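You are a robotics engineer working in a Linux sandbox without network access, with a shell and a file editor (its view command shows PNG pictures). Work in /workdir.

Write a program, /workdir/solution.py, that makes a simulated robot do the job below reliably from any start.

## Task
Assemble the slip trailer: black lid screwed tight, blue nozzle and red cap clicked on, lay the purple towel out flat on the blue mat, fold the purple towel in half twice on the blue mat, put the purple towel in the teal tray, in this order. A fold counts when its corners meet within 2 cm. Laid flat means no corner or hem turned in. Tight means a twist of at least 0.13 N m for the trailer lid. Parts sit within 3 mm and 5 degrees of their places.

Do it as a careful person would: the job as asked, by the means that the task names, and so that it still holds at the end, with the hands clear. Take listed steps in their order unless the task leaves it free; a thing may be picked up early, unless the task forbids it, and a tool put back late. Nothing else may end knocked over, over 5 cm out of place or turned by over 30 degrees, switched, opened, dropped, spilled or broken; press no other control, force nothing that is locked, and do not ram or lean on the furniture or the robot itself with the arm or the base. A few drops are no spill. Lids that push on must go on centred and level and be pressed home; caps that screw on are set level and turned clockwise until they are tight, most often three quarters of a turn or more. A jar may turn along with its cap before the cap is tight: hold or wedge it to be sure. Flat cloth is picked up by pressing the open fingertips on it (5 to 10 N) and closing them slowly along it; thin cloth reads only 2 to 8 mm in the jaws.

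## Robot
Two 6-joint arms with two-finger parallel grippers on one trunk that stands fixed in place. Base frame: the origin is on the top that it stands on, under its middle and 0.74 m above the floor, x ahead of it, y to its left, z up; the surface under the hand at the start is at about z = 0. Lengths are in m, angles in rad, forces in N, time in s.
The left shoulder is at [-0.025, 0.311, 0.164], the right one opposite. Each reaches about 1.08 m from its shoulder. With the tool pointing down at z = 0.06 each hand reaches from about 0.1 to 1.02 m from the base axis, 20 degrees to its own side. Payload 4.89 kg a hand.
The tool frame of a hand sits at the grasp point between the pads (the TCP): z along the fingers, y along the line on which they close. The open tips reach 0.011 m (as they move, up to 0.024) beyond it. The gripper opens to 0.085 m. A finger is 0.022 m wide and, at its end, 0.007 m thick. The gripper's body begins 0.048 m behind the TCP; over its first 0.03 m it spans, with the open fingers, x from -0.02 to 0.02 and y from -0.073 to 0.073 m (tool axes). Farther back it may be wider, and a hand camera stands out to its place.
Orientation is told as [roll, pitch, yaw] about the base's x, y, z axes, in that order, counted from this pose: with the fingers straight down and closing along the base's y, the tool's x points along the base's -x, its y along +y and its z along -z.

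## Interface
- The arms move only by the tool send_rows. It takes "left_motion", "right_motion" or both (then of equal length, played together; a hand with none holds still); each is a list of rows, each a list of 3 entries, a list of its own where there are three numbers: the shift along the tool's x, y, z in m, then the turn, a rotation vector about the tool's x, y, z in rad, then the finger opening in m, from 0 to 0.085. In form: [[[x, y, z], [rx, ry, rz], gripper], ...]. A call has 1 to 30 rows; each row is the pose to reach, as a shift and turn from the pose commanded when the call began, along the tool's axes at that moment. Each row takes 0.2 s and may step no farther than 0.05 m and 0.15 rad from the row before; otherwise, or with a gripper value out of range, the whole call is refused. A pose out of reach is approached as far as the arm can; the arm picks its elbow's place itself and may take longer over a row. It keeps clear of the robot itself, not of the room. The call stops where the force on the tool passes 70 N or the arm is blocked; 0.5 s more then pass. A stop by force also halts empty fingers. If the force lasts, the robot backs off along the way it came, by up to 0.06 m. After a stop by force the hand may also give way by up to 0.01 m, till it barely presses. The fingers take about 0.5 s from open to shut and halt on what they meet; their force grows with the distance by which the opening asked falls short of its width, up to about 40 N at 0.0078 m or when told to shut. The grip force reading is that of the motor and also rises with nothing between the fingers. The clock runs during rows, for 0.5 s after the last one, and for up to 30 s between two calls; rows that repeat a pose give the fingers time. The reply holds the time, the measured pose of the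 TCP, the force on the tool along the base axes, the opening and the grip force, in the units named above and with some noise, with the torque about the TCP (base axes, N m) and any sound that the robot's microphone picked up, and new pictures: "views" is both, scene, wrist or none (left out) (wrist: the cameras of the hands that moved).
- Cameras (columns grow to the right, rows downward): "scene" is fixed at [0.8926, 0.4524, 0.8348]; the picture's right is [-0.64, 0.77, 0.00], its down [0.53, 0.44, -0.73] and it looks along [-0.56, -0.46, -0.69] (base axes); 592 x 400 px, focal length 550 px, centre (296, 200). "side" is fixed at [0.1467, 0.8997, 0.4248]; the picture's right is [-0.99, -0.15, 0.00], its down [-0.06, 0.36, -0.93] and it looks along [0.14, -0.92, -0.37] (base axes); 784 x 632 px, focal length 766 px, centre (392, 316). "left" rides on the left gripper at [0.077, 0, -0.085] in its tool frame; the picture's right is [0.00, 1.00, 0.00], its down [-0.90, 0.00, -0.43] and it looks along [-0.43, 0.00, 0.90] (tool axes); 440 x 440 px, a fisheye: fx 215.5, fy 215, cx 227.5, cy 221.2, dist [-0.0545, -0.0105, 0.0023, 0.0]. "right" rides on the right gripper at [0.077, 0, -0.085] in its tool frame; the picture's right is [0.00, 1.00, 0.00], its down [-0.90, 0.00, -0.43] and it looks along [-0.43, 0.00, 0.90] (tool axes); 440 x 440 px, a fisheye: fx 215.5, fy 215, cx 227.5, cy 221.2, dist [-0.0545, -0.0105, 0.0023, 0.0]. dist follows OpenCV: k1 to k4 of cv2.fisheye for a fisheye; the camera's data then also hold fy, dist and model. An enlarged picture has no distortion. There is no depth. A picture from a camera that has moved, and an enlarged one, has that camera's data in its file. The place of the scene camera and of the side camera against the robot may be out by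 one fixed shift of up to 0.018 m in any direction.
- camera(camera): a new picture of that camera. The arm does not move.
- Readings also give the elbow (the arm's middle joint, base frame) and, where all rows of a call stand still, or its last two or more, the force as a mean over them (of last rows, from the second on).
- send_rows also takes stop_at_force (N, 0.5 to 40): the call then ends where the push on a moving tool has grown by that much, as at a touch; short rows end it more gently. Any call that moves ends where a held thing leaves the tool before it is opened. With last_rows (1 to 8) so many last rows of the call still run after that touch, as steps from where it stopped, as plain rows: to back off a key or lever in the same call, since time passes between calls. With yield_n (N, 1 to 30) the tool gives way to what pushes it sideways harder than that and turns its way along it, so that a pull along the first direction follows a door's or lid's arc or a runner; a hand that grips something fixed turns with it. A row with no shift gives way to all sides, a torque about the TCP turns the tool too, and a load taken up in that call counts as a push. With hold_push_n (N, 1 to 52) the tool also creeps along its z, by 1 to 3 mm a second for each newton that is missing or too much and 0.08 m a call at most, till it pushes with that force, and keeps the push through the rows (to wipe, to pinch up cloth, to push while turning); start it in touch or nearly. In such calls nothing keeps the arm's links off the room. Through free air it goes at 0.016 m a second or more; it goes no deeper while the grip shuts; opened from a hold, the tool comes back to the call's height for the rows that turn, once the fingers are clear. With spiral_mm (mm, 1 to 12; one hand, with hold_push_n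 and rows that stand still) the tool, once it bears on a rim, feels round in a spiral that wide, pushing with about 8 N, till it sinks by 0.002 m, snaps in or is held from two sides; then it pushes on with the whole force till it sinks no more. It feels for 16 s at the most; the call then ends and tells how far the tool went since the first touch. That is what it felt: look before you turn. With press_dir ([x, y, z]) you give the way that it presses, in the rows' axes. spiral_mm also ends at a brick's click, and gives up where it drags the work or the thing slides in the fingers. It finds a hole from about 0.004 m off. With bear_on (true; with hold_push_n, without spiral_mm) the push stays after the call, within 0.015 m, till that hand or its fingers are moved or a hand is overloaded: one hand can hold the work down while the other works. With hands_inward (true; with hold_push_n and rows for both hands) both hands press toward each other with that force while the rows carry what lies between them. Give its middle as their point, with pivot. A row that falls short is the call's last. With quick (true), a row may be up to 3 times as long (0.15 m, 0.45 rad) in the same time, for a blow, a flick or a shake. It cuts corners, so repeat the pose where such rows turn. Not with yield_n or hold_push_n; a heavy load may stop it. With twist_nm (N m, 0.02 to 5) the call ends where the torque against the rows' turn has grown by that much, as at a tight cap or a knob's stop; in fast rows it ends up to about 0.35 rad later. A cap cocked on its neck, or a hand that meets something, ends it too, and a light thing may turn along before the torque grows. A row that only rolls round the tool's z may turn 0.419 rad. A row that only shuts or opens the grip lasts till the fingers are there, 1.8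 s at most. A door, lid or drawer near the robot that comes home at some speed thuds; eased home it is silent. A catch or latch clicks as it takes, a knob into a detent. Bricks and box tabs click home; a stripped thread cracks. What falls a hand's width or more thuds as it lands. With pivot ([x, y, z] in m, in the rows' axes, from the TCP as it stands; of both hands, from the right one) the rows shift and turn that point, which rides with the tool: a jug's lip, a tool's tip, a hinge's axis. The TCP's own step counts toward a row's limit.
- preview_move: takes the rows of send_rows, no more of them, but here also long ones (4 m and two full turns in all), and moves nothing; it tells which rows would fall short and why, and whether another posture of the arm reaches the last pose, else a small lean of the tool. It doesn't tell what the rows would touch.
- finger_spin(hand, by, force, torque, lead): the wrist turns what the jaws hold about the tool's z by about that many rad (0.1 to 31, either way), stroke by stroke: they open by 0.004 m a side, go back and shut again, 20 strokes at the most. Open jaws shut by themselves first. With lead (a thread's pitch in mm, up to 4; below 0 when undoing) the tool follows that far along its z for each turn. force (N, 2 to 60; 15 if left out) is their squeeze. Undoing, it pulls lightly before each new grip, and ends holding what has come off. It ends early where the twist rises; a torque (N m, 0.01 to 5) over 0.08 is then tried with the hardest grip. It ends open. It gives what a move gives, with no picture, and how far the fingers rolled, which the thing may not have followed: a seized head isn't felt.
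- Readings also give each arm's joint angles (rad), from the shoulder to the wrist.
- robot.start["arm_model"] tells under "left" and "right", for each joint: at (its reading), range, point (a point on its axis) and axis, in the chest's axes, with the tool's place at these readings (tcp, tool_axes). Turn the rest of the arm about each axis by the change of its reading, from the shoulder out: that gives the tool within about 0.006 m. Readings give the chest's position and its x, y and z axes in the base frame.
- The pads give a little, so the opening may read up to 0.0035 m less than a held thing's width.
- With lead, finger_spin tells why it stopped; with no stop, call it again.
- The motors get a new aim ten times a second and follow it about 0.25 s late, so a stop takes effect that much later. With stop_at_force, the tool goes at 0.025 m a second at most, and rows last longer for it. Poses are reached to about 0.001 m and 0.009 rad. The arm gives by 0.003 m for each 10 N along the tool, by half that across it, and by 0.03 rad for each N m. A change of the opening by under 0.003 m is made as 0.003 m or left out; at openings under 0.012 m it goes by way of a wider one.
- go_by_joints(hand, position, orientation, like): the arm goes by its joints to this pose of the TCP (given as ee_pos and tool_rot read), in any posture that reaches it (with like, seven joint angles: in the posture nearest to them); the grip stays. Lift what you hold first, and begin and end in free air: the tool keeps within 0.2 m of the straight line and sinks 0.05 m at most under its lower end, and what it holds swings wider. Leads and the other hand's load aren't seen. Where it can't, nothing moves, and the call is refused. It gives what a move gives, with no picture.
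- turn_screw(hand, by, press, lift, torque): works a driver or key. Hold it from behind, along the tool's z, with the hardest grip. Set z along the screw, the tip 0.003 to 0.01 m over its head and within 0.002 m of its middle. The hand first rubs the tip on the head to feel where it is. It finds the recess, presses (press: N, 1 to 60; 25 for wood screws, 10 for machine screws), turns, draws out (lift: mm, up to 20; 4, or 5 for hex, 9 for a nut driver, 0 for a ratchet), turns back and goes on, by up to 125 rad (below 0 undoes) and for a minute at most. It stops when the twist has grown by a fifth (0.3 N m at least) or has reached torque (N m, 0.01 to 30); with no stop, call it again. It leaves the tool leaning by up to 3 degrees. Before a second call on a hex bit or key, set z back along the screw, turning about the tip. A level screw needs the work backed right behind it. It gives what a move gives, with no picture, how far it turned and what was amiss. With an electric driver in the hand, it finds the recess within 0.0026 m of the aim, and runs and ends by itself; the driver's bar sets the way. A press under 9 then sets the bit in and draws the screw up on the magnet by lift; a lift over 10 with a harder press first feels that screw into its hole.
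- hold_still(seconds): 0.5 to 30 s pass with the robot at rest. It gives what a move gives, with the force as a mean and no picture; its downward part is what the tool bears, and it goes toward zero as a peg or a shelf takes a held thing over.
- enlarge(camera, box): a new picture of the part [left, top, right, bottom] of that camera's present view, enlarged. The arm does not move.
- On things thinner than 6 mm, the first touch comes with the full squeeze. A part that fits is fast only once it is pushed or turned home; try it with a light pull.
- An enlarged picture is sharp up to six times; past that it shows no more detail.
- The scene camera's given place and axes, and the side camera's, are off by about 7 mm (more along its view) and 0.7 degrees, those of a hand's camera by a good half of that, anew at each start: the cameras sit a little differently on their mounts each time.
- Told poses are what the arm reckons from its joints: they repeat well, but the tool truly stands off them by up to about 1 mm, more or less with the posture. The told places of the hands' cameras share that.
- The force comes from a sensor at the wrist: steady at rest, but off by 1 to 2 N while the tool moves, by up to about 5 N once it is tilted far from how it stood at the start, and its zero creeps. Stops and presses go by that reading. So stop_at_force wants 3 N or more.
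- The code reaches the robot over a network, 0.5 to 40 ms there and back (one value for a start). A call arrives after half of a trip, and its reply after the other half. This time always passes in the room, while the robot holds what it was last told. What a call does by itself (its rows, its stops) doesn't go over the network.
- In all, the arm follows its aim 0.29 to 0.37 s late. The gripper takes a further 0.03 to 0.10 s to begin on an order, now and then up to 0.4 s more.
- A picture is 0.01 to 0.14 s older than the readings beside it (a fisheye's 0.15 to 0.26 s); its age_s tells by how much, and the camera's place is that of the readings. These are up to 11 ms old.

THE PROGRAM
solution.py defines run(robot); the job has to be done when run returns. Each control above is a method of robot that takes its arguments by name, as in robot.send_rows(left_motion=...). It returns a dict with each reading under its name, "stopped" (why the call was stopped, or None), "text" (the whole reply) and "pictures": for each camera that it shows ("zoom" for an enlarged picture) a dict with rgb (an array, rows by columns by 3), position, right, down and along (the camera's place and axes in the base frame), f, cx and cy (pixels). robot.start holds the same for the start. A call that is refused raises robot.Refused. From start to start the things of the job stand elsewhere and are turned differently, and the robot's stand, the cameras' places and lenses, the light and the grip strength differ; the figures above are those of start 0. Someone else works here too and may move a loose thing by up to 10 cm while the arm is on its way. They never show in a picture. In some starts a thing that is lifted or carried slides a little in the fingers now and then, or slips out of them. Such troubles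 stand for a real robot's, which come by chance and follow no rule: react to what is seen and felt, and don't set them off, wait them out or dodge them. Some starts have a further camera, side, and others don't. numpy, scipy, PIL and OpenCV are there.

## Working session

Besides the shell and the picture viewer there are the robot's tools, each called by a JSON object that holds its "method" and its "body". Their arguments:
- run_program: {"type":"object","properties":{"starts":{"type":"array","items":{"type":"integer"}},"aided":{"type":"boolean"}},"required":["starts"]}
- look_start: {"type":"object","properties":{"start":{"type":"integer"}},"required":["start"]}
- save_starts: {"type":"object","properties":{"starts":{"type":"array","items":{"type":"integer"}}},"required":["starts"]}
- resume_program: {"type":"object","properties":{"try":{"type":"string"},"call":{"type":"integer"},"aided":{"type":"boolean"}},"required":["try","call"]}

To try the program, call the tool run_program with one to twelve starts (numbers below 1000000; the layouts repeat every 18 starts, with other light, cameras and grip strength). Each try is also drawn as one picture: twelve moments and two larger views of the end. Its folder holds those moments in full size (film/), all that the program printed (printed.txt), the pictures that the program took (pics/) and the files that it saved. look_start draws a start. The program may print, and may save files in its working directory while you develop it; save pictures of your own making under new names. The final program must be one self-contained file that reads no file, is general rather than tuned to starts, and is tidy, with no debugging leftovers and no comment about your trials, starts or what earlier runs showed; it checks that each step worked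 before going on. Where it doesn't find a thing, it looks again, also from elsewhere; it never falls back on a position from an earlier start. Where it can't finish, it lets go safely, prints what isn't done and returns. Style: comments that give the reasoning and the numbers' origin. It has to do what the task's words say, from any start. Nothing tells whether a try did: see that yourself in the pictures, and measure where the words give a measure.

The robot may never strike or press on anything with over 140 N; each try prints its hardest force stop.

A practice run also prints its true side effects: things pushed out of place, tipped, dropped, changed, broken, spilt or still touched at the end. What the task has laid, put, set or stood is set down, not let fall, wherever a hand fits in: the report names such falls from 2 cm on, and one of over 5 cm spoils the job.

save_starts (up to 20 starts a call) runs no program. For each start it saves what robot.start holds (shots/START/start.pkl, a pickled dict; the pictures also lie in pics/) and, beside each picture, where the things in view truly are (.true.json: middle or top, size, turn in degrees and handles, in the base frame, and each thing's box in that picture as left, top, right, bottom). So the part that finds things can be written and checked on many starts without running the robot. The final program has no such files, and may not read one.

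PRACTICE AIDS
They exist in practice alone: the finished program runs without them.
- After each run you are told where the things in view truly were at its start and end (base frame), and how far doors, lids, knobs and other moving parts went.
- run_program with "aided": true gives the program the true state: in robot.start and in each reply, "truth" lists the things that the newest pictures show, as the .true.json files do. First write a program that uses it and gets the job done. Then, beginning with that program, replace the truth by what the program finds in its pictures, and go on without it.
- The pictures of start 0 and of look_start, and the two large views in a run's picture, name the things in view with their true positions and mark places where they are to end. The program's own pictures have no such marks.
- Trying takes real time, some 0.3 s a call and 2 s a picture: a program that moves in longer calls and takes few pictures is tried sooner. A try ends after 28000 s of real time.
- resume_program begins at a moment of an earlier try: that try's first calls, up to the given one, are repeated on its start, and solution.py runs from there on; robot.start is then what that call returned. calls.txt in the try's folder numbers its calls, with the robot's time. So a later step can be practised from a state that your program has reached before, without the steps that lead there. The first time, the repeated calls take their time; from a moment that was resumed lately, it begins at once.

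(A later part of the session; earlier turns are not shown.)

```bash
cd /workdir && cat fin/a_geometry.py fin/b_arms.py
```

```text
import contextlib
import functools
import itertools
import math
import re
from collections import namedtuple

import cv2
import numpy as np
from scipy.optimize import least_squares
from scipy.spatial.transform import Rotation


class Trouble(Exception):
    """A step cannot be finished; the text says why."""


class OutOfReach(Trouble):
    """No way was found to a pose, and nothing has moved."""


# ---------------------------------------------------------------------------------------------
# Geometry
# ---------------------------------------------------------------------------------------------

X, Y, UP = np.eye(3)
FINGERS_DOWN = np.diag([-1.0, 1.0, -1.0])  # the tool's axes at roll = pitch = yaw = 0
Pose = namedtuple("Pose", "p R")  # place of the TCP; the tool's axes as columns


def vec(*numbers):
    return np.array(numbers, float)


def norm(v):
    return np.linalg.norm(v, axis=-1)


def unit(v):
    return v / norm(v)[..., None]


def flat(v):
    return v * vec(1, 1, 0)


def left_of(v):
    return np.cross(UP, v)


def heading(v):
    return math.atan2(v[1], v[0])


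def toward(angle):
    return vec(math.cos(angle), math.sin(angle), 0)


def turn(rotation_vector):
    return Rotation.from_rotvec(rotation_vector).as_matrix()


def turn_between(first, second):
    """The rotation vector, in the first frame's axes, that leads to the second frame."""
    return Rotation.from_matrix(first.T @ second).as_rotvec()


def down(yaw=0.0):
    """Fingers straight down. The hand's camera then stands on the side opposite to `yaw`."""
    return turn(yaw * UP) @ FINGERS_DOWN


def leaning(direction, angle):
    """The rotation that leans the wrist toward `direction`, about the fingertips."""
    return turn(left_of(direction) * angle)


def smooth(s):
    s = min(1.0, max(0.0, s))
    return s * s * (3 - 2 * s)


class Rectangle(namedtuple("Rectangle", "x y yaw length width")):
    """A level rectangle whose length runs along `yaw`."""

    @property
    def centre(self):
        return vec(self.x, self.y, 0)

    def corner(self, along, across):
        axis = toward(self.yaw)
        return self.centre + (along * self.length * axis + across * self.width * left_of(axis)) / 2

    def outside(self, points):
        """Distance of the points from the outline, below zero inside."""
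        axis = toward(self.yaw)
        offset = points - self.centre
        over = np.stack([abs(offset @ axis) - self.length / 2,
                         abs(offset @ left_of(axis)) - self.width / 2], -1)
        return norm(np.maximum(over, 0)) + np.minimum(over.max(-1), 0)

    @classmethod
    def around(cls, points):
        (x, y), (a, b), degrees = cv2.minAreaRect(points[:, :2].astype(np.float32))
        yaw = math.radians(degrees) + (0 if a >= b else math.pi / 2)
        return cls(x, y, (yaw + math.pi / 2) % math.pi - math.pi / 2, max(a, b), min(a, b))


# ---------------------------------------------------------------------------------------------
# The arms
# ---------------------------------------------------------------------------------------------

LEFT, RIGHT = HANDS = ("left", "right")
OPEN = 0.085
ROW_TIME, ROW_SHIFT, ROW_TURN, CALL_ROWS = 0.2, 0.049, 0.148, 30  # just inside send_rows' limits
TRAVEL_HEIGHT = 0.2  # of the TCP: the fingertips clear the assembled trailer by 0.04 m

# Link lengths, read off robot.start["arm_model"]. The left arm is the right one's mirror image.
SHOULDER = vec(0.06, -0.42, 0.164)
UPPER_ARM, FOREARM, WRIST_SIDE, WRIST_LINK, HAND_LENGTH = 0.425, 0.392, 0.134, 0.1, 0.2423
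MIRROR = {RIGHT: vec(1, 1, 1), LEFT: vec(1, -1, 1)}
ROLL_RANGE = 3.0  # the last joint ends at 3.05 rad either way


def fingertip(gap):
    """How far the tips reach beyond the TCP: the fingers swing on links 0.0575 m long."""
    return math.sqrt(0.0575**2 - (gap / 2 - 0.0055) ** 2) - 0.033


def arm_joints(hand, pose):
    """The six joint angles for a pose, elbow up, or None if it is out of reach."""
    x, z = pose.R[:, 0] * MIRROR[hand], pose.R[:, 2] * MIRROR[hand]
    wrist = pose.p * MIRROR[hand] - HAND_LENGTH * z - SHOULDER
    radius = norm(flat(wrist))
    if radius <= WRIST_SIDE:
        return None
    base = heading(wrist) - math.asin(WRIST_SIDE / radius)
    ahead, side = toward(base), left_of(toward(base))
    link = unit(np.cross(z, side))
    end = wrist - WRIST_LINK * link
    out, up = end @ ahead, end[2]
    bend = (out**2 + up**2 - UPPER_ARM**2 - FOREARM**2) / (2 * UPPER_ARM * FOREARM)
    if abs(bend) > 1:
        return None
    elbow = math.acos(bend)
    lift = math.atan2(out, up) - math.atan2(FOREARM * math.sin(elbow), UPPER_ARM + FOREARM * bend)
    return vec(base, lift, elbow, math.atan2(link[2], link @ ahead), math.acos(z @ side),
               math.atan2(-x @ np.cross(z, link), -x @ link))


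def arm_shape(hand, joints):
    """The tool's pose for these joint angles, and the middles of the three wrist joints."""
    base, lift, elbow, pitch, swing, roll = joints
    ahead, side = toward(base), left_of(toward(base))
    end = SHOULDER + sum(length * (math.sin(angle) * ahead + math.cos(angle) * UP)
                         for length, angle in ((UPPER_ARM, lift), (FOREARM, lift + elbow)))
    link = math.cos(pitch) * ahead + math.sin(pitch) * UP
    z = math.sin(swing) * np.cross(side, link) + math.cos(swing) * side
    x = -math.cos(roll) * link - math.sin(roll) * np.cross(z, link)
    wrists = end + np.cumsum([0 * side, WRIST_SIDE * side, WRIST_LINK * link], axis=0)
    x, z, wrists = x * MIRROR[hand], z * MIRROR[hand], wrists * MIRROR[hand]
    return Pose(wrists[2] + HAND_LENGTH * z, np.column_stack([x, np.cross(z, x), z])), wrists


def between(first, second):
    """The straight way from one pose to another, as a function of s from 0 to 1."""
    spin = turn_between(first.R, second.R)
    return lambda s: Pose(first.p + s * (second.p - first.p), first.R @ turn(s * spin))


def round_the_base(hand, first, second):
    """A way that keeps its distance from the arm's base and the wrist joints within range."""
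    joints = [arm_joints(hand, pose) for pose in (first, second)]
    if joints[0] is None or joints[1] is None:
        return between(first, second)
    base = flat(SHOULDER * MIRROR[hand])
    polar = [vec(heading(p - base), norm(flat(p - base)), p[2]) for p in (first.p, second.p)]

    def way(s):
        angle, radius, height = polar[0] + s * (polar[1] - polar[0])
        pose, _ = arm_shape(hand, joints[0] + s * (joints[1] - joints[0]))
        return Pose(base + radius * toward(angle) + height * UP, pose.R)

    return way


def raised(pose, by):
    return Pose(pose.p + by * UP, pose.R)


def backed(pose, by):
    return Pose(pose.p - by * pose.R[:, 2], pose.R)


def at_least(pose, height):
    return raised(pose, max(0.0, height - pose.p[2]))


class Arms:
    """Moves in the base frame, turned into rows; holds the newest readings."""

    def __init__(self, robot):
        self.robot = robot
        self.reply = robot.start
        self.snaps = 0  # how many the microphone has picked up
        self.opening = {hand: 0.0 if self.reply[hand + "_finger_force"] > 10
                        else min(OPEN, self.gap(hand)) for hand in HANDS}

    def pose(self, hand):
        axes = Rotation.from_euler("xyz", self.reply[hand + "_tool_rot"]).as_matrix()
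        return Pose(vec(*self.reply[hand + "_ee_pos"]), axes @ FINGERS_DOWN)

    def gap(self, hand):
        return self.reply[hand + "_finger_gap"]

    def load(self, hand):
        """The force with which the hand presses down."""
        return self.reply[hand + "_contact_force"][2]

    def note(self, reply):
        self.reply = reply
        self.snaps += bool(re.search("heard:.*(snap|click)", reply["text"]))
        return reply["stopped"]

    def wait(self, seconds=0.5):
        self.note(self.robot.hold_still(seconds=seconds))

    def rows(self, hand, track):
        now = self.pose(hand)
        turns = np.array([turn_between(now.R, pose.R) for pose, _ in track])
        # The wrist sticks up to 0.009 rad off its aim. Correcting that only shifts the tool.
        turns *= norm(turns).max() > 0.013
        return [[(now.R.T @ (pose.p - now.p)).tolist(), spin.tolist(), float(gap)]
                for (pose, gap), spin in zip(track, turns)]

    def send(self, tracks, **options):
        """One call. `tracks` holds a (pose, opening) for each row of each hand."""
        motions = {hand + "_motion": self.rows(hand, track) for hand, track in tracks.items()}
        self.opening.update({hand: track[-1][1] for hand, track in tracks.items()})
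        return self.note(self.robot.send_rows(**motions, **options))

    def roll(self, hand, angle, step=0.4, **options):
        """Turn about the tool's own axis: clockwise, seen from above, with the fingers down."""
        count = math.ceil(abs(angle) / step)
        rows = [[[0, 0, 0], [0, 0, angle * (k + 1) / count], float(self.opening[hand])]
                for k in range(count)]
        return self.note(self.robot.send_rows(**{hand + "_motion": rows}, **options))

    def follow(self, ways, gap=None, seconds=0.0, eased=True):
        """Play the hands' ways together through free air, in as few rows as the limits allow."""
        count = max(1, round(seconds / ROW_TIME))
        while True:
            times = np.linspace(0, 1, count + 1)
            times = (1 - np.cos(math.pi * times)) / 2 if eased else times
            poses = {hand: [way(s) for s in times] for hand, way in ways.items()}
            worst = max(max(norm(b.p - a.p) / ROW_SHIFT, norm(turn_between(a.R, b.R)) / ROW_TURN)
                        for track in poses.values() for a, b in zip(track, track[1:]))
            if worst <= 0.97:
                break
            count = max(count + 1, math.ceil(count * worst))
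        for rows in np.array_split(np.arange(1, count + 1), math.ceil(count / CALL_ROWS)):
            tracks = {hand: [(poses[hand][k], self.opening[hand] if gap is None else gap)
                             for k in rows] for hand in ways}
            stopped = self.send(tracks)
            # A pose out of reach stops nothing, so the place reached is checked as well.
            short = max(norm(self.pose(hand).p - tracks[hand][-1][0].p) for hand in ways)
            if stopped or short > 0.02:
                raise Trouble(f"a move ended early ({stopped or 'out of reach'})")

    def move(self, goals, gap=None, seconds=0.0):
        self.follow({hand: between(self.pose(hand), goal) for hand, goal in goals.items()},
                    gap, seconds)

    def shift(self, hands, offset, gap=None, seconds=0.0):
        self.move({hand: Pose(self.pose(hand).p + offset, self.pose(hand).R) for hand in hands},
                  gap, seconds)

    def settle(self, hand, goal, tolerance=0.0005):
        """Long moves end a millimetre or two off; short ones take that out."""
        for _ in range(3):
            if norm(self.pose(hand).p - goal.p) < tolerance:
                return
            self.move({hand: goal}, seconds=0.4)

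    def travel(self, hand, goal, gap=None, height=TRAVEL_HEIGHT):
        """Straight up to `height`, round to above the goal, and straight down to it."""
        start = self.pose(hand)
        if start.p[2] < height - 0.005:
            self.move({hand: at_least(start, height)})
        self.follow({hand: round_the_base(hand, self.pose(hand), at_least(goal, height))}, gap)
        if goal.p[2] < height:
            self.move({hand: goal})

    def grip(self, hands, *gaps):
        """Take the fingers through these openings, a row each, where the hands stand."""
        self.send({hand: [(self.pose(hand), gap) for gap in gaps] for hand in hands})

    def touch(self, hand, depth, force=3.0, step=0.004):
        """Sink by `depth` at the most; tell whether the hand met something on the way."""
        start = self.pose(hand)
        count = min(CALL_ROWS, math.ceil(depth / step))
        track = [(raised(start, -depth * (k + 1) / count), self.opening[hand])
                 for k in range(count)]
        return bool(self.send({hand: track}, stop_at_force=force))

    def reaches(self, hand, goal, height=TRAVEL_HEIGHT, deeper=0.0):
        """Whether the robot finds travel()'s way, and a bit deeper, clear of its own body."""
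        way = round_the_base(hand, at_least(self.pose(hand), height), at_least(goal, height))
        poses = [*map(way, np.linspace(0, 1, 9)), raised(goal, -deeper)]
        track = [(pose, self.opening[hand]) for pose in poses]
        try:
            reply = self.robot.preview_move(**{hand + "_motion": self.rows(hand, track)})
        except self.robot.Refused:
            return False
        return "fall short" not in reply["text"]
```

```bash
cd /workdir && cat fin/c_views.py fin/e_table.py
```

```text
# ---------------------------------------------------------------------------------------------
# Pictures
# ---------------------------------------------------------------------------------------------

CAMERA_PLACE = vec(0.077, 0, -0.085)  # in the tool frame, as told
CAMERA_AXES = np.array([[0, 1, 0], [-0.903, 0, -0.43], [-0.43, 0, 0.903]]).T


class View:
    """A picture and the camera that took it. `mount` is how far the camera truly sits off its
    told place: a shift and a rotation vector along its own axes."""

    def __init__(self, picture, mount=np.zeros(6)):
        self.picture = picture
        self.rgb = picture["rgb"]
        axes = np.array([picture["right"], picture["down"], picture["along"]], float).T
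        self.position = picture["position"] + axes @ mount[:3]
        self.axes = axes @ turn(mount[3:])
        self.focal = vec(picture["f"], picture.get("fy", picture["f"]))
        self.middle = vec(picture["cx"], picture["cy"]) - 0.5  # told from the first pixel's edge
        self.bend = picture["dist"] if picture.get("model") == "fisheye" else None

    def colours(self):
        """Red over green and blue over green, as logarithms, and the brightness. The two ratios
        hardly change with light and shadow; the 10 keeps the grain of dark pixels out of them."""
        soft = cv2.GaussianBlur(self.rgb.astype(np.float32), (0, 0), 0.8)
        red, green, blue = np.moveaxis(np.log(soft + 10), 2, 0)
        return red - green, blue - green, soft.max(axis=2)

    def ground(self):
        """For each pixel, the place on the table that lies behind it."""
        rows, columns = np.indices(self.rgb.shape[:2])
        return self.on_level(np.stack([columns, rows], -1))

    def project(self, points):
        local = (points - self.position) @ self.axes
        if self.bend is None:
            return self.middle + self.focal * local[..., :2] / np.maximum(local[..., 2:], 1e-6)
        radius = norm(local[..., :2]) + 1e-12
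        angle = np.arctan2(radius, local[..., 2])
        bent = angle * (1 + sum(k * angle ** (2 * n + 2) for n, k in enumerate(self.bend)))
        return self.middle + self.focal * local[..., :2] * (bent / radius)[..., None]

    def on_level(self, pixels, height=0.0):
        """Where the rays through these pixels meet a level plane."""
        plane = (np.asarray(pixels, float) - self.middle) / self.focal
        if self.bend is not None:
            plane = cv2.fisheye.undistortPoints(
                plane.reshape(-1, 1, 2), np.eye(3), np.asarray(self.bend, float)).reshape(plane.shape)
        rays = np.concatenate([plane, np.ones_like(plane[..., :1])], -1) @ self.axes.T
        reach = (height - self.position[2]) / np.minimum(rays[..., 2:], -1e-3)
        return self.position + reach * rays


def grown(mask, pixels):
    return cv2.dilate(mask.astype(np.uint8), np.ones((2 * pixels + 1,) * 2, np.uint8)) > 0


def cleaned(mask, pixels=1):
    """The mask without what is thinner than 2 * pixels + 1."""
    return grown(~grown(~mask, pixels), pixels)


def crossings(score, near):
    """The places within the mask `near` where `score` passes zero, to a fraction of a pixel."""
    found = []
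    for image, mask, order in ((score, near, [1, 0]), (score.T, near.T, [0, 1])):
        rows, columns = np.nonzero((image[:-1] * image[1:] < 0) & mask[:-1] & mask[1:])
        before, after = image[rows, columns], image[rows + 1, columns]
        found.append(np.column_stack([rows + before / (before - after), columns])[:, order])
    return np.concatenate(found)


def sample(image, pixels):
    """The image's values at these places."""
    columns, rows = np.moveaxis(np.round(pixels).astype(int), -1, 0)
    return image[rows.clip(0, image.shape[0] - 1), columns.clip(0, image.shape[1] - 1)]


def thinned(points, count):
    return points[:: max(1, len(points) // count)]


def patches(mask, smallest=12):
    """The outer contours of the mask's patches, the largest first."""
    contours, _ = cv2.findContours(mask.astype(np.uint8), cv2.RETR_EXTERNAL, cv2.CHAIN_APPROX_NONE)
    contours = [c[:, 0] for c in contours if cv2.contourArea(c) >= smallest]
    return sorted(contours, key=cv2.contourArea, reverse=True)


# The two colour ratios of the things, as the hand cameras show them (red, blue):
#   table (0.1, -0.35)   mat (-0.35, 0.27)   towel (0.35, 0.5)   tray (-1.2, 0)
#   nozzle (-0.9, 0.55)   cap (1.4, -0.35)   bottle (0, -0.12)
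# The limits below lie about halfway between a thing and what may be next to it.

def is_table(view):
    red, blue, light = view.colours
    return (blue < -0.2) & (abs(red - 0.1) < 0.2) & (light > 50)


def is_mat(view):
    red, blue, light = view.colours
    return (red < -0.12) & (blue > 0.12) & (blue > -0.35 * red) & (light > 50)


def is_tray(view):
    red, blue, light = view.colours
    return (red < -0.35) & (abs(blue) < -0.25 * red) & (blue < 0.2) & (light > 30)


def is_towel(view):
    red, blue, light = view.colours
    return (red > 0.03) & (blue > 0.18) & (blue > 0.75 * red) & (light > 30)


def mat_rim(view):
    """Pixels where the mat borders on the bare table."""
    red, blue, _ = view.colours
    mat, table = cleaned(is_mat(view), 2), cleaned(is_table(view), 2)
    if not mat.any() or not table.any():
        return np.zeros((0, 2))
    tint = blue - red
    halfway = (np.median(tint[mat]) + np.median(tint[table])) / 2
    return thinned(crossings(tint - halfway, grown(mat, 3) & grown(table, 3)), 300)


def forgiving(misses, scale):
    """Misses for a least-squares fit in which those far above `scale` count for little."""
    return np.sign(misses) * scale * np.sqrt(np.log1p((misses / scale) ** 2))


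def calibrate(views, mat):
    """The mount of a hand camera, and the mat, that best explain the mat's edges in all views.

    The camera sits some 4 mm and 0.4 degrees off its told place, more than the lid's thread
    forgives. That error turns with the hand and the mat does not, which tells the two apart."""
    rims = [mat_rim(view) for view in views]
    start = np.concatenate([np.zeros(6), mat, [0]])
    # How far off each may be: the mount, the mat, and the pixels by which blur moves an edge.
    spread = vec(0.004, 0.004, 0.006, 0.007, 0.007, 0.007, 0.02, 0.02, 0.05, 0.02, 0.02, 0.5)

    def misses(values):
        parts = []
        for view, rim in zip(views, rims):
            view = View(view.picture, values[:6])
            points = view.on_level(rim)
            pixel = norm(points - view.position) ** 2 / view.position[2] / view.focal[0]
            parts.append(Rectangle(*values[6:11]).outside(points) / pixel + values[11])
        return np.concatenate(parts)

    values = start
    for scale in (8.0, 2.0, 0.6):
        values = least_squares(lambda v: np.append(forgiving(misses(v), scale), (v - start) / spread),
                               values, x_scale=spread).x
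    return values[:6], Rectangle(*values[6:11]), np.median(abs(misses(values)))


class Eyes:
    """The two hand cameras. The fixed ones are too far away, and the arms hide much from them."""

    def __init__(self, arms):
        self.arms = arms
        self.mount = {hand: np.zeros(6) for hand in HANDS}

    def wide(self, hand):
        self.arms.wait()  # a picture is up to 0.26 s older than the pose that comes with it
        return View(self.arms.robot.camera(camera=hand)["pictures"][hand], self.mount[hand])

    def close(self, hand, point, radius, wait=True):
        """An enlarged picture of what lies within `radius` of `point`."""
        if wait:
            self.arms.wait()
        pose = self.arms.pose(hand)
        right, below, along = (pose.R @ CAMERA_AXES).T
        lens = dict(self.arms.robot.start["pictures"][hand]) if "pictures" in self.arms.robot.start and hand in self.arms.robot.start["pictures"] else dict(rgb=np.zeros((440,440,3)),f=215.5,fy=215,cx=227.5,cy=221.2,dist=[-0.0545,-0.0105,0.0023,0],model='fisheye')
        lens.update(position=pose.p + pose.R @ CAMERA_PLACE, right=right, down=below, along=along)
        view = View(lens, self.mount[hand])
        size = view.rgb.shape[0]
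        half = np.clip(view.focal[0] * math.atan(radius / norm(point - view.position)), 25, 110)
        u, v = np.clip(view.project(point), half, size - half)
        box = [int(round(edge)) for edge in (u - half, v - half, u + half, v + half)]
        reply = self.arms.robot.enlarge(camera=hand, box=box)
        return View(reply["pictures"]["zoom"], self.mount[hand])


# ---------------------------------------------------------------------------------------------
# What stands on the table, and how much room it leaves the hand
# ---------------------------------------------------------------------------------------------

PARKED = {LEFT: Pose(vec(0.38, 0.55, 0.35), down()), RIGHT: Pose(vec(0.45, -0.5, 0.33), down())}
ROBOT_FEET = vec([0.02, 0, 0.05], [0.06, -0.42, 0.08], [0.06, 0.42, 0.08])  # x, y, radius
TRAY_HEIGHT, TRAY_FLOOR, HEAP_HEIGHT = 0.04, 0.004, 0.075


def hand_balls(gap):
    """Balls (x, y, z, radius) in the tool frame that cover fingers, links, body and camera.
    The first four are the fingertips."""
    tip, half = fingertip(gap), gap / 2
    balls = [(x, side * (half + 0.0035), tip - 0.004, 0.005) for x in (-0.007, 0.007) for side in (-1, 1)]
    for side in (-1, 1):
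        balls += [(0, side * (half + 0.005), tip - 0.02, 0.011),
                  (0, side * (half + 0.014), tip - 0.042, 0.015),
                  (0, side * (0.047 + 0.12 * gap), -0.065, 0.019)]
    balls += [(0, 0, z, 0.038) for z in (-0.11, -0.15, -0.19)]
    return np.array(balls + [(0, 0, -0.065, 0.022), (*CAMERA_PLACE, 0.024)])


class Table:
    """The things seen so far, and the ways of the right hand among them."""

    def __init__(self, arms, eyes):
        self.arms, self.eyes = arms, eyes
        self.mat = self.tray = None
        self.heap = np.zeros((0, 3))  # points on the towel's outline
        self.parts = {}  # shape -> Part, for those that stand or lie on the table
        self.trailer_top = BOTTLE.length

    def holds(self, point):
        """Whether a point is in the working area: the mat, and the table to its right."""
        return (0 < point[0] < self.mat.corner(1, 0)[0] + 0.1
                and -0.72 < point[1] < self.mat.corner(0, 1)[1] + 0.02
                and (norm(ROBOT_FEET[:, :2] - point[:2]) > ROBOT_FEET[:, 2] + 0.02).all())

    def floor_at(self, point):
        return TRAY_FLOOR if self.tray and self.tray.outside(point) < 0 else 0.0

    def obstacles(self, without=None):
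        """Upright cylinders (x, y, radius, top). Two huge ones stand for the crowded bench
        beyond the mat and for the laundry to its left."""
        far = 50.0
        found = [(x, y, radius, 0.1 if y else 1.0) for x, y, radius in ROBOT_FEET]
        found += [(self.mat.corner(1, 0)[0] + 0.1 + far, 0, far, 0.2),
                  (0.4, self.mat.corner(0, 1)[1] + 0.03 + far, far, 0.12)]
        found += [(x, y, 0.02, HEAP_HEIGHT) for x, y, _ in self.heap]
        if self.tray:
            found += [(*self.tray.corner(*side)[:2], 0.004, TRAY_HEIGHT)
                      for s in np.linspace(-1, 1, 30) for side in ((s, 1), (s, -1), (1, s), (-1, s))]
        for shape, part in self.parts.items():
            if shape is without:
                continue
            x, y, z = part.centre
            if shape is BOTTLE:
                found += [(x, y, 0.027, 0.066), (x, y, 0.018, 0.088), (x, y, 0.009, self.trailer_top)]
            else:
                found += [(x, y, max(shape.radius, shape.length / 2), z + shape.length / 2)]
        return np.array(found)

    @staticmethod
    def room(pose, gap, obstacles, hand=RIGHT):
        """The least distance of a hand and its wrist from anything; below zero if the pose
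        collides, or if the arm would be folded, stretched or twisted to near its limits."""
        joints = arm_joints(hand, pose)
        if (joints is None or not 0.45 < joints[2] < 2.72 or math.sin(joints[4]) < 0.45
                or abs(joints[5]) > ROLL_RANGE):
            return -1.0
        balls = hand_balls(gap)
        middles = np.vstack([pose.p + balls[:, :3] @ pose.R.T, arm_shape(hand, joints)[1]])
        radii = np.append(balls[:, 3], [0.065] * 3)
        beside = norm(middles[:, None, :2] - obstacles[:, :2]) - obstacles[:, 2]
        above = middles[:, None, 2] - obstacles[:, 3]
        nearest = np.hypot(np.maximum(beside, 0), np.maximum(above, 0)).min(axis=1)
        # The table cannot have been moved, so only the wrist keeps its distance from it.
        return min((nearest - radii).min(), (middles[-3:, 2] - radii[-3:]).min(),
                   (middles[4:, 2] - radii[4:]).min() + 0.02)

    def go(self, poses, gap=None, without=None, deeper=0.0):
        """Take the right hand to the first of these poses that it can get to, and return that.

        It goes as low as is safe, so that a part which slips out of the fingers falls little."""
        obstacles = self.obstacles(without)
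        for goal in itertools.islice(poses, 12):
            heights = []
            for height in (0.07, 0.12, 0.16, 0.2, 0.28):
                way = round_the_base(RIGHT, at_least(self.arms.pose(RIGHT), height), at_least(goal, height))
                if all(self.room(way(s), gap or 0.04, obstacles) > 0.02 for s in np.linspace(0, 1, 25)):
                    heights.append(height)
            for height in sorted({*heights[:1], *heights[-1:]}) or [0.28]:
                if self.arms.reaches(RIGHT, goal, height, deeper):
                    self.arms.travel(RIGHT, goal, gap, height)
                    return goal
        raise OutOfReach("the right hand finds no way there")

    def joint_travel(self, pose):
        now, then = arm_joints(RIGHT, self.arms.pose(RIGHT)), arm_joints(RIGHT, pose)
        return 0.0 if now is None else abs(then - now).max()

    def look_down(self, point, height=0.14, yaws=None, slant=0.0, gap=None):
        """Bring the right camera above `point`, or `slant` short of it, or as near as it can go."""
        outward, obstacles = unit(flat(point - SHOULDER)), self.obstacles()
        place = CAMERA_PLACE + CAMERA_AXES @ self.eyes.mount[RIGHT][:3]
        options = []
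        for yaw, aside, lift in itertools.product(yaws or np.radians(np.arange(0, 360, 20)),
                                                  (0, 0.04, 0.08, 0.12), (0, 0.05)):
            camera = flat(point) - slant * toward(yaw) + aside * outward
            pose = Pose(camera - flat(down(yaw) @ place) + (height + lift) * UP, down(yaw))
            if self.room(pose, gap or self.arms.opening[RIGHT], obstacles) > 0.012:
                options.append((60 * aside + 10 * lift + 0.3 * self.joint_travel(pose), pose))
        return self.go(best_first(options), gap)

    # -- finding things --

    def find_mat(self, hand):
        """Look at the table from high up, from another place each time, till the mat is seen."""
        for x, y in ((0.47, 0.1), (0.55, 0.2), (0.4, 0.0)):
            self.arms.travel(hand, Pose(vec(x, y, 0.36), down()), OPEN)
            view = self.eyes.wide(hand)
            for pixels in patches(cleaned(is_mat(view), 2), 5000)[:1]:
                box = Rectangle.around(view.on_level(pixels))
                if 0.3 < box.width and box.length < 0.8:
                    if abs(box.yaw) > math.pi / 4:  # its first side is to be the one along x
                        box = Rectangle(box.x, box.y, box.yaw % math.pi - math.pi / 2, box.width, box.length)
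                    self.mat = box
                    return view
        raise Trouble("the blue mat is not to be seen")

    def calibrate(self, hand, views):
        mount, mat, miss = calibrate(views, self.mat)
        if miss > 0.5:
            raise Trouble(f"the {hand} camera's views of the mat do not agree")
        self.eyes.mount[hand], self.mat = mount, mat

    def note_tray(self, view):
        for pixels in patches(cleaned(is_tray(view), 1), 2000):
            box = Rectangle.around(view.on_level(cv2.convexHull(pixels)[:, 0], TRAY_HEIGHT))
            if self.holds(box.centre) and 0.18 < box.width and box.length < 0.34:
                self.tray = box
                return True
        return False

    def note_heap(self, view):
        for pixels in patches(cleaned(is_towel(view), 1), 1000):
            points = view.on_level(thinned(pixels, 30), 0.02)
            if self.holds(points.mean(axis=0)):
                self.heap = np.vstack([points, (points + points.mean(axis=0)) / 2])
                return

    def sightings(self, view, shape):
        """Where this view shows something of the shape's colour and size."""
        boxes = [box for _, box in outlines(view, shape, self.mat, shape.length / 3 if shape is not BOTTLE else 0.045)]
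        bottle = self.parts.get(BOTTLE) if shape is not BOTTLE else None
        return [box.centre for box in boxes if self.holds(box.centre)
                and not (bottle and bottle.outside(view, view.project(box.centre + shape.length / 3 * UP)[None])[0] < 0)]

    def note_things(self, view):
        """Bring the places of the tray and the loose parts up to date from a wide view."""
        self.note_tray(view)
        for shape in list(self.parts):
            places = self.sightings(view, shape)
            if len(places) == 1 and norm(places[0] - flat(self.parts[shape].centre)) > 0.015:
                self.parts[shape] = shape.standing(*places[0][:2])

    def search_views(self):
        """Views that between them cover the working area, the strip beside the mat first."""
        side = self.mat.corner(0, -1)[1]
        for x, y, yaw in ((0.42, side - 0.08, 0.0), (0.55, side - 0.12, 1.3), (0.36, side, -1.3),
                          (0.5, self.mat.y, 0.0), (0.5, -0.55, 0.0), (0.3, self.mat.y, 1.3)):
            try:
                self.go([Pose(vec(x, y, 0.3), down(yaw))], OPEN if self.arms.gap(RIGHT) < 0.005 else None)
            except OutOfReach:
                continue
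            yield self.eyes.wide(RIGHT)

    def places(self, shape):
        """Where a part may be: where it was last seen, then wherever a search turns it up."""
        if shape in self.parts:
            yield flat(self.parts[shape].centre)
        for view in self.search_views():
            self.note_things(view)
            yield from self.sightings(view, shape)


def best_first(options):
    return [pose for _, pose in sorted(options, key=lambda option: option[0])]
```

```bash
cd /workdir && cat fin/f_parts.py fin/y_survey.py fin/dev.py
```

```text
# ---------------------------------------------------------------------------------------------
# Finding and handling the loose parts
# ---------------------------------------------------------------------------------------------

# Where an upright part is gripped: the height of the fingertips over its foot, and its width there.
# The bottle is taken at the neck, or at the lid once that is on.
GRIP = {BOTTLE: (0.074, 0.035), LID: (0.003, 0.035), NOZZLE: (0.005, 0.0166), CAP: (0.008, 0.0137)}
PLAY = 0.016  # by which the fingers are wider than a part while they go down round it
COMPLIANCE = 0.00047  # m by which arm and pads give for each newton along the tool

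# Standing a part up: it is picked with the wrist leaning toward its closed end, and put down with
# the wrist leaning 70 degrees the other way, where the gripper's body is 12 mm from the table.
# That leaves it 12 to 19 degrees from upright, and it topples only from 35 degrees on.
PICK_LEAN = {LID: -0.14, NOZZLE: -0.30, CAP: -0.14}
PICK_STATION = {LID: 0.012, NOZZLE: 0.012, CAP: 0.015}  # of the pads' middle, from the open end
STAND_LEAN = math.radians(70)

YAWS = np.radians(np.arange(0, 360, 15))


def grip_pose(point, yaw, gaps, lean=0.0, roll=0.0, lowest=0.001):
    """The pose with `point` on the tool's axis and the fingertips' lowest corner at `lowest`."""
    R = leaning(toward(yaw), lean) @ leaning(left_of(toward(yaw)), roll) @ down(yaw)
    corner = min(fingertip(gap) * R[2, 2] - 0.011 * abs(R[2, 0]) - (gap / 2 + 0.007) * abs(R[2, 1])
                 for gap in gaps)
    return Pose(point + R[:, 2] * (lowest - corner - point[2]) / R[2, 2], R)


def gaps_for(shape):
    """The opening with which to go down round a part, and the one at which it is held."""
    return GRIP[shape][1] + PLAY, GRIP[shape][1]


def upright_grip(part, yaw, lean=0.0):
    height = part.base[2] + GRIP[part.shape][0]
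    return grip_pose(flat(part.base) + (height + 0.008) * UP, yaw, gaps_for(part.shape), lean,
                     lowest=height)


def stand_up_grips(part):
    """A part on its head can be taken from any side; it takes two turns to come upright."""
    shape = part.shape
    yaws = YAWS if part.axis[2] < -0.95 else [heading(-part.axis)]
    lean = PICK_LEAN[shape] if part.axis[2] > -0.5 else -0.3
    return [grip_pose(part.base + PICK_STATION[shape] * part.axis, yaw, gaps_for(shape), lean,
                      lowest=part.floor + 0.001) for yaw in yaws]


class Handler:
    """The right hand's work with loose parts."""

    def __init__(self, table):
        self.table, self.arms, self.eyes = table, table.arms, table.eyes
        self.held = None  # (part, pose of the hand), both as they were at the pick

    # -- looking --

    def examine(self, shape, point):
        """A close look at what may be the part; None if it is not."""
        table = self.table
        for _ in range(3):
            table.look_down(point, gap=OPEN)
            table.note_things(self.eyes.wide(RIGHT))
            part = self.fit(shape, point)
            if part:
                return self.orient_cap(part) if shape is CAP and part.upright else part
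            if shape not in table.parts or norm(flat(table.parts[shape].centre - point)) < 0.015:
                return None
            point = flat(table.parts[shape].centre)  # it has been moved meanwhile
        return None

    def fit(self, shape, point):
        view = self.eyes.close(RIGHT, flat(point) + 0.01 * UP, 0.045, wait=False)
        fits = [fit_part(view, shape, pixels, box, self.table.floor_at(box.centre))[0]
                for pixels, box in outlines(view, shape, self.table.mat, 0.01)]
        part, miss = min(fits, key=lambda fit: fit[1], default=(None, 1))
        say('fit', shape.name, part and (part.centre, part.axis), miss)
        # The right shape misses by about 0.2 mm, a wrong one by 1.5 mm or more.
        return part if miss < 0.0008 else None

    def orient_cap(self, cap):
        """A standing cap has the same outline either way up, but its open end shows a dark hole."""
        view = self.eyes.close(RIGHT, cap.centre, 0.03, wait=False)
        top = Part(CAP, cap.base + CAP.length * UP, -UP)
        rim = top.rings()[0] - top.base
        inner, outer = (np.median(sample(view.colours[2], view.project(top.base + share * rim)))
                        for share in (0.15, 0.78))
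        return top if inner < 0.6 * outer else cap

    def find(self, shape):
        """The loose part, from a close look at each place where it may be."""
        for point in self.table.places(shape):
            try:
                part = self.examine(shape, point)
            except OutOfReach:
                continue
            if part:
                self.table.parts[shape] = part
                return part
        raise Trouble(f"the {shape.name} is nowhere to be seen")

    # -- picking up and putting down --

    def pick(self, part, grips, gap=None):
        """Close on the part in the first of these poses that the arm can take."""
        arms, (wide, width) = self.arms, gaps_for(part.shape)
        gap = gap or wide
        hover = self.table.go((raised(grip, 0.03) for grip in grips), gap, part.shape, deeper=0.03)
        arms.settle(RIGHT, hover, 0.001)
        if arms.touch(RIGHT, arms.pose(RIGHT).p[2] - hover.p[2] + 0.027, force=5):
            raise Trouble(f"the fingers met something on the way down to the {part.shape.name}")
        arms.settle(RIGHT, raised(hover, -0.03))
        self.close(part.shape, gap)
        self.held = part, arms.pose(RIGHT)
        self.table.parts.pop(part.shape, None)

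    def close(self, shape, gap):
        """In small steps, so that the pads do not flick a light part away."""
        width = GRIP[shape][1]
        self.arms.grip([RIGHT], *np.arange(gap - 0.004, width - 0.004, -0.0032), 0, 0)
        if not 0.7 * width < self.arms.gap(RIGHT) < width + 0.01:
            raise Trouble(f"the fingers missed the {shape.name}")

    def unload(self):
        """Take the push off before the fingers open, or the hand would lurch down."""
        for _ in range(3):
            if self.arms.load(RIGHT) < 2.5:
                return
            self.arms.shift([RIGHT], COMPLIANCE * (self.arms.load(RIGHT) - 1) * UP, seconds=0.4)

    def let_go(self):
        self.unload()
        gaps = self.arms.gap(RIGHT) + vec(0.003, 0.006, 0.01, PLAY, PLAY)
        self.arms.grip([RIGHT], *np.minimum(gaps, OPEN))
        self.held = None

    def withdraw(self):
        self.arms.move({RIGHT: raised(backed(self.arms.pose(RIGHT), 0.045), 0.005)}, seconds=1.0)

    def put_down(self, options):
        """Set the held part on the table in the first (pose, part there) that can be reached."""
        arms, hovers = self.arms, [raised(pose, 0.025) for pose, _ in options]
        hover = self.table.go(hovers, deeper=0.02)
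        there = next(there for (_, there), other in zip(options, hovers) if other is hover)
        arms.touch(RIGHT, 0.034, step=0.002)
        self.table.parts[there.shape] = there
        self.let_go()
        self.withdraw()

    def spots(self, near, obstacles):
        """Places with room all round for the upright hand, the nearest to `near` first."""
        grid = [vec(x, y, 0) for x in np.arange(0.3, 0.62, 0.04) for y in np.arange(-0.3, 0.2, 0.04)]
        free = [spot for spot in grid if norm(flat(spot - SHOULDER)) > 0.33
                and abs(self.table.mat.outside(spot)) > 0.025 and not self.table.floor_at(spot)
                and (norm(obstacles[:, :2] - spot[:2]) - obstacles[:, 2]).min() > 0.09]
        return sorted(free, key=lambda spot: norm(spot - flat(near)))

    def effort(self, grip, pose):
        """A measure of the way from one pose to another, to choose the shortest."""
        return abs(arm_joints(RIGHT, pose) - arm_joints(RIGHT, grip)).max() + 3 * norm(pose.p - grip.p)

    def roomy_grips(self, part, grips, margin, obstacles=None):
        """Those of the grips that leave the hand this margin, the roomy and near ones first."""
        table = self.table
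        obstacles = table.obstacles(part.shape) if obstacles is None else obstacles
        rooms = [table.room(grip, gaps_for(part.shape)[0], obstacles) for grip in grips]
        return best_first([(0.2 * table.joint_travel(grip) - 100 * min(room, 0.03), grip)
                           for room, grip in zip(rooms, grips) if room > margin])

    def stand_up(self, part):
        table, shape = self.table, part.shape
        obstacles, gaps = table.obstacles(shape), gaps_for(shape)
        self.pick(part, self.roomy_grips(part, stand_up_grips(part), 0.012))
        options = []
        for spot, yaw in itertools.product(self.spots(part.centre, obstacles), YAWS):
            pose = grip_pose(spot + 0.011 * UP, yaw, gaps, STAND_LEAN)
            if table.room(pose, gaps[0], obstacles) > 0.025:
                there = shape.standing(*(pose.p + pose.R[:, 2] * fingertip(gaps[1]))[:2])
                options.append((self.effort(self.held[1], pose), (pose, there)))
        self.put_down(best_first(options))

    def pick_anyhow(self, part):
        """Pick a part where the hand is cramped, in a grip that only has to carry it."""
        shape, options = part.shape, []
        obstacles, (wide, width) = self.table.obstacles(shape), gaps_for(shape)
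        leans = (0, -0.3, 0.3, -0.55, 0.55)
        if abs(part.axis[2]) > 0.95:
            standing = shape.standing(*part.base[:2], part.floor)
            grips = [(abs(lean), upright_grip(standing, yaw, lean), wide) for yaw in YAWS for lean in leans]
        else:
            # Gripped askew, a round part turns in between the pads by itself.
            grips, thick = [], shape.heights[1]
            for end, skew, lean, roll in itertools.product((0, math.pi), (0, -0.3, 0.3, -0.55, 0.55),
                                                           leans, (0, -0.15, 0.15)):
                yaw = heading(part.axis) + end + skew
                gap = width + 0.012 + thick * abs(math.sin(skew))
                point = part.base + thick / 2 * part.axis - 0.01 * lean * toward(yaw)
                grips.append((abs(lean) + 1.5 * abs(skew) + 3 * abs(roll),
                              grip_pose(point, yaw, (gap, width), lean, roll, part.floor + 0.001), gap))
        for cost, pose, gap in grips:
            room = self.table.room(pose, gap, obstacles)
            if room > 0.002:
                cost += 0.03 * self.table.joint_travel(pose) - 50 * min(room, 0.015)
                options.append((cost, (pose, gap)))
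        for grip, gap in best_first(options)[:30]:
            with contextlib.suppress(OutOfReach):
                square = unit(part.axis - (part.axis @ grip.R[:, 1]) * flat(grip.R[:, 1]))
                return self.pick(Part(shape, part.centre - square * shape.length / 2, square), [grip], gap)
        raise Trouble(f"the {shape.name} lies where the hand cannot get at it")

    def set_aside(self):
        """Put the held part down as it was taken, at a place where the hand has room."""
        table, (part, grip) = self.table, self.held
        obstacles, options = table.obstacles(), []
        foot = flat(part.centre) + part.floor * UP
        for spot, yaw in itertools.product(self.spots(self.arms.pose(RIGHT).p, obstacles)[:25], YAWS):
            spin = turn(yaw * UP)
            pose = Pose(spot + spin @ (grip.p - foot), spin @ grip.R)
            there = Part(part.shape, spot + spin @ (part.base - foot), spin @ part.axis)
            if table.room(pose, gaps_for(part.shape)[0], obstacles) > 0.02 and (
                    abs(part.axis[2]) > 0.95 or self.roomy_grips(there, stand_up_grips(there), 0.025, obstacles)):
                options.append((self.effort(grip, pose), (pose, there)))
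        self.put_down(best_first(options))

    def take_upright(self, shape):
        """Get the part into the upright hand, open end down."""
        for _ in range(6):
            part = self.find(shape)
            try:
                if part.upright:
                    return self.pick(part, self.roomy_grips(part, [upright_grip(part, yaw) for yaw in YAWS], 0.008))
                self.stand_up(part)
            except OutOfReach:
                if not self.held:
                    self.pick_anyhow(part)
                self.set_aside()
        raise Trouble(f"the {shape.name} will not stand up")

    def free_hand(self):
        """After a mishap: set down what the fingers still hold, and take them clear."""
        self.arms.wait()
        if self.held and self.arms.gap(RIGHT) > 0.005:
            if self.held[0].shape is not BOTTLE:
                return self.set_aside()
            self.arms.touch(RIGHT, 0.012, step=0.002)
        self.let_go()
        self.withdraw()


def survey(table):
    """Find the mat, calibrate both cameras on its edges, and note what stands where."""
    arms, eyes = table.arms, table.eyes
    arms.travel(RIGHT, PARKED[RIGHT], OPEN)
    views = [table.find_mat(LEFT)]
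    for along, across, height, yaw in ((0.4, -0.4, 0.25, 1.5), (0.1, 0.3, 0.15, 1.5), (0.5, -0.3, 0.17, -1.5)):
        arms.travel(LEFT, Pose(table.mat.corner(along, across) + height * UP, down(yaw)), height=0.15)
        views.append(eyes.wide(LEFT))
    table.calibrate(LEFT, views)
    overview = View(views[0].picture, eyes.mount[LEFT])
    table.note_heap(overview)
    arms.travel(LEFT, PARKED[LEFT])

    # The right hand does the fine work, so it also sees one corner from close by, from three sides.
    corner = table.mat.corner(1, -1)
    ahead = heading(corner - SHOULDER)
    views = []
    for yaw in (ahead + 2.0, ahead, ahead - 2.0):
        arms.travel(RIGHT, Pose(corner + 0.06 * toward(yaw) + 0.15 * UP, down(yaw)), height=0.15)
        views += [eyes.wide(RIGHT), eyes.close(RIGHT, corner, 0.08, wait=False)]
    high = list(itertools.islice(table.search_views(), 1))
    table.calibrate(RIGHT, views + high)
    for view in (overview, View(high[0].picture, eyes.mount[RIGHT])):
        table.note_tray(view)
        for shape in (BOTTLE, LID, NOZZLE, CAP):
            for place in table.sightings(view, shape)[:1]:
                table.parts[shape] = shape.standing(*place[:2])


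# ---- development harness (not part of the final program) ----
import pickle, os, json, re, time, traceback
np.set_printoptions(precision=4, suppress=True, linewidth=200)
_LOG=None
def say(*a):
    global _LOG
    _LOG=_LOG or open('log.txt','w'); print(*a,file=_LOG,flush=True)
class Spy:
    def __init__(s,r): s.r=r; s.start=r.start; s.Refused=r.Refused; s.n=0; s.truth={t['name']:t for t in r.start.get('truth',[])}; s.tag=''; s.last=r.start; s.keep=True
    def __getattr__(s,name):
        def f(**kw):
            s.n+=1
            try: o=getattr(s.r,name)(**kw)
            except s.Refused as e: say(s.n,name,'REFUSED',e); raise
            for t in o.get('truth',[]) or []: s.truth[t['name']]=t
            opts={k:(v if not k.endswith('_motion') else len(v)) for k,v in kw.items()}
            if name in('camera','enlarge'):
                pic=next(iter(o['pictures'].values())); say(s.n,name,opts,s.tag)
                if s.keep: os.makedirs('d',exist_ok=True); pickle.dump(dict(pic=pic,cam=kw['camera'],tag=s.tag,truth=dict(s.truth),seen=[t['name'] for t in o.get('truth',[]) or []],last={k:v for k,v in s.last.items() if k not in('pictures','text','arm_model')}),open('d/%03d.pkl'%s.n,'wb'))
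            elif name=='preview_move': say(s.n,'preview',o['text'][:200].replace('\n',' '))
            else:
                s.last=o
                for h in [h for h in HANDS if h+'_motion' in kw] or ([kw['hand']] if 'hand' in kw else []):
                    say(s.n,h[0],'t',o['time'],o[h+'_ee_pos'],o[h+'_tool_rot'],'F',o[h+'_contact_force'],'T',o[h+'_torque'],'gap',o[h+'_finger_gap'],o[h+'_finger_force'],{k:v for k,v in opts.items() if not k.endswith('_motion')} or '')
                x=[l[:260] for l in o['text'].split('\n') if not re.match(r'(left_|right_|chest|time|left joints|right joints)',l)]
                if x: say('    >>',x)
            return o
        return f
def claim():
    Q=json.load(open('/workdir/exp/queue.json'))
    for k,v in enumerate(Q):
        try: os.mkdir('/workdir/exp/claimed/%d'%k)
        except OSError: continue
        print('VARIANT',v); return v
    print('VARIANT last',Q[-1]); return Q[-1]
```

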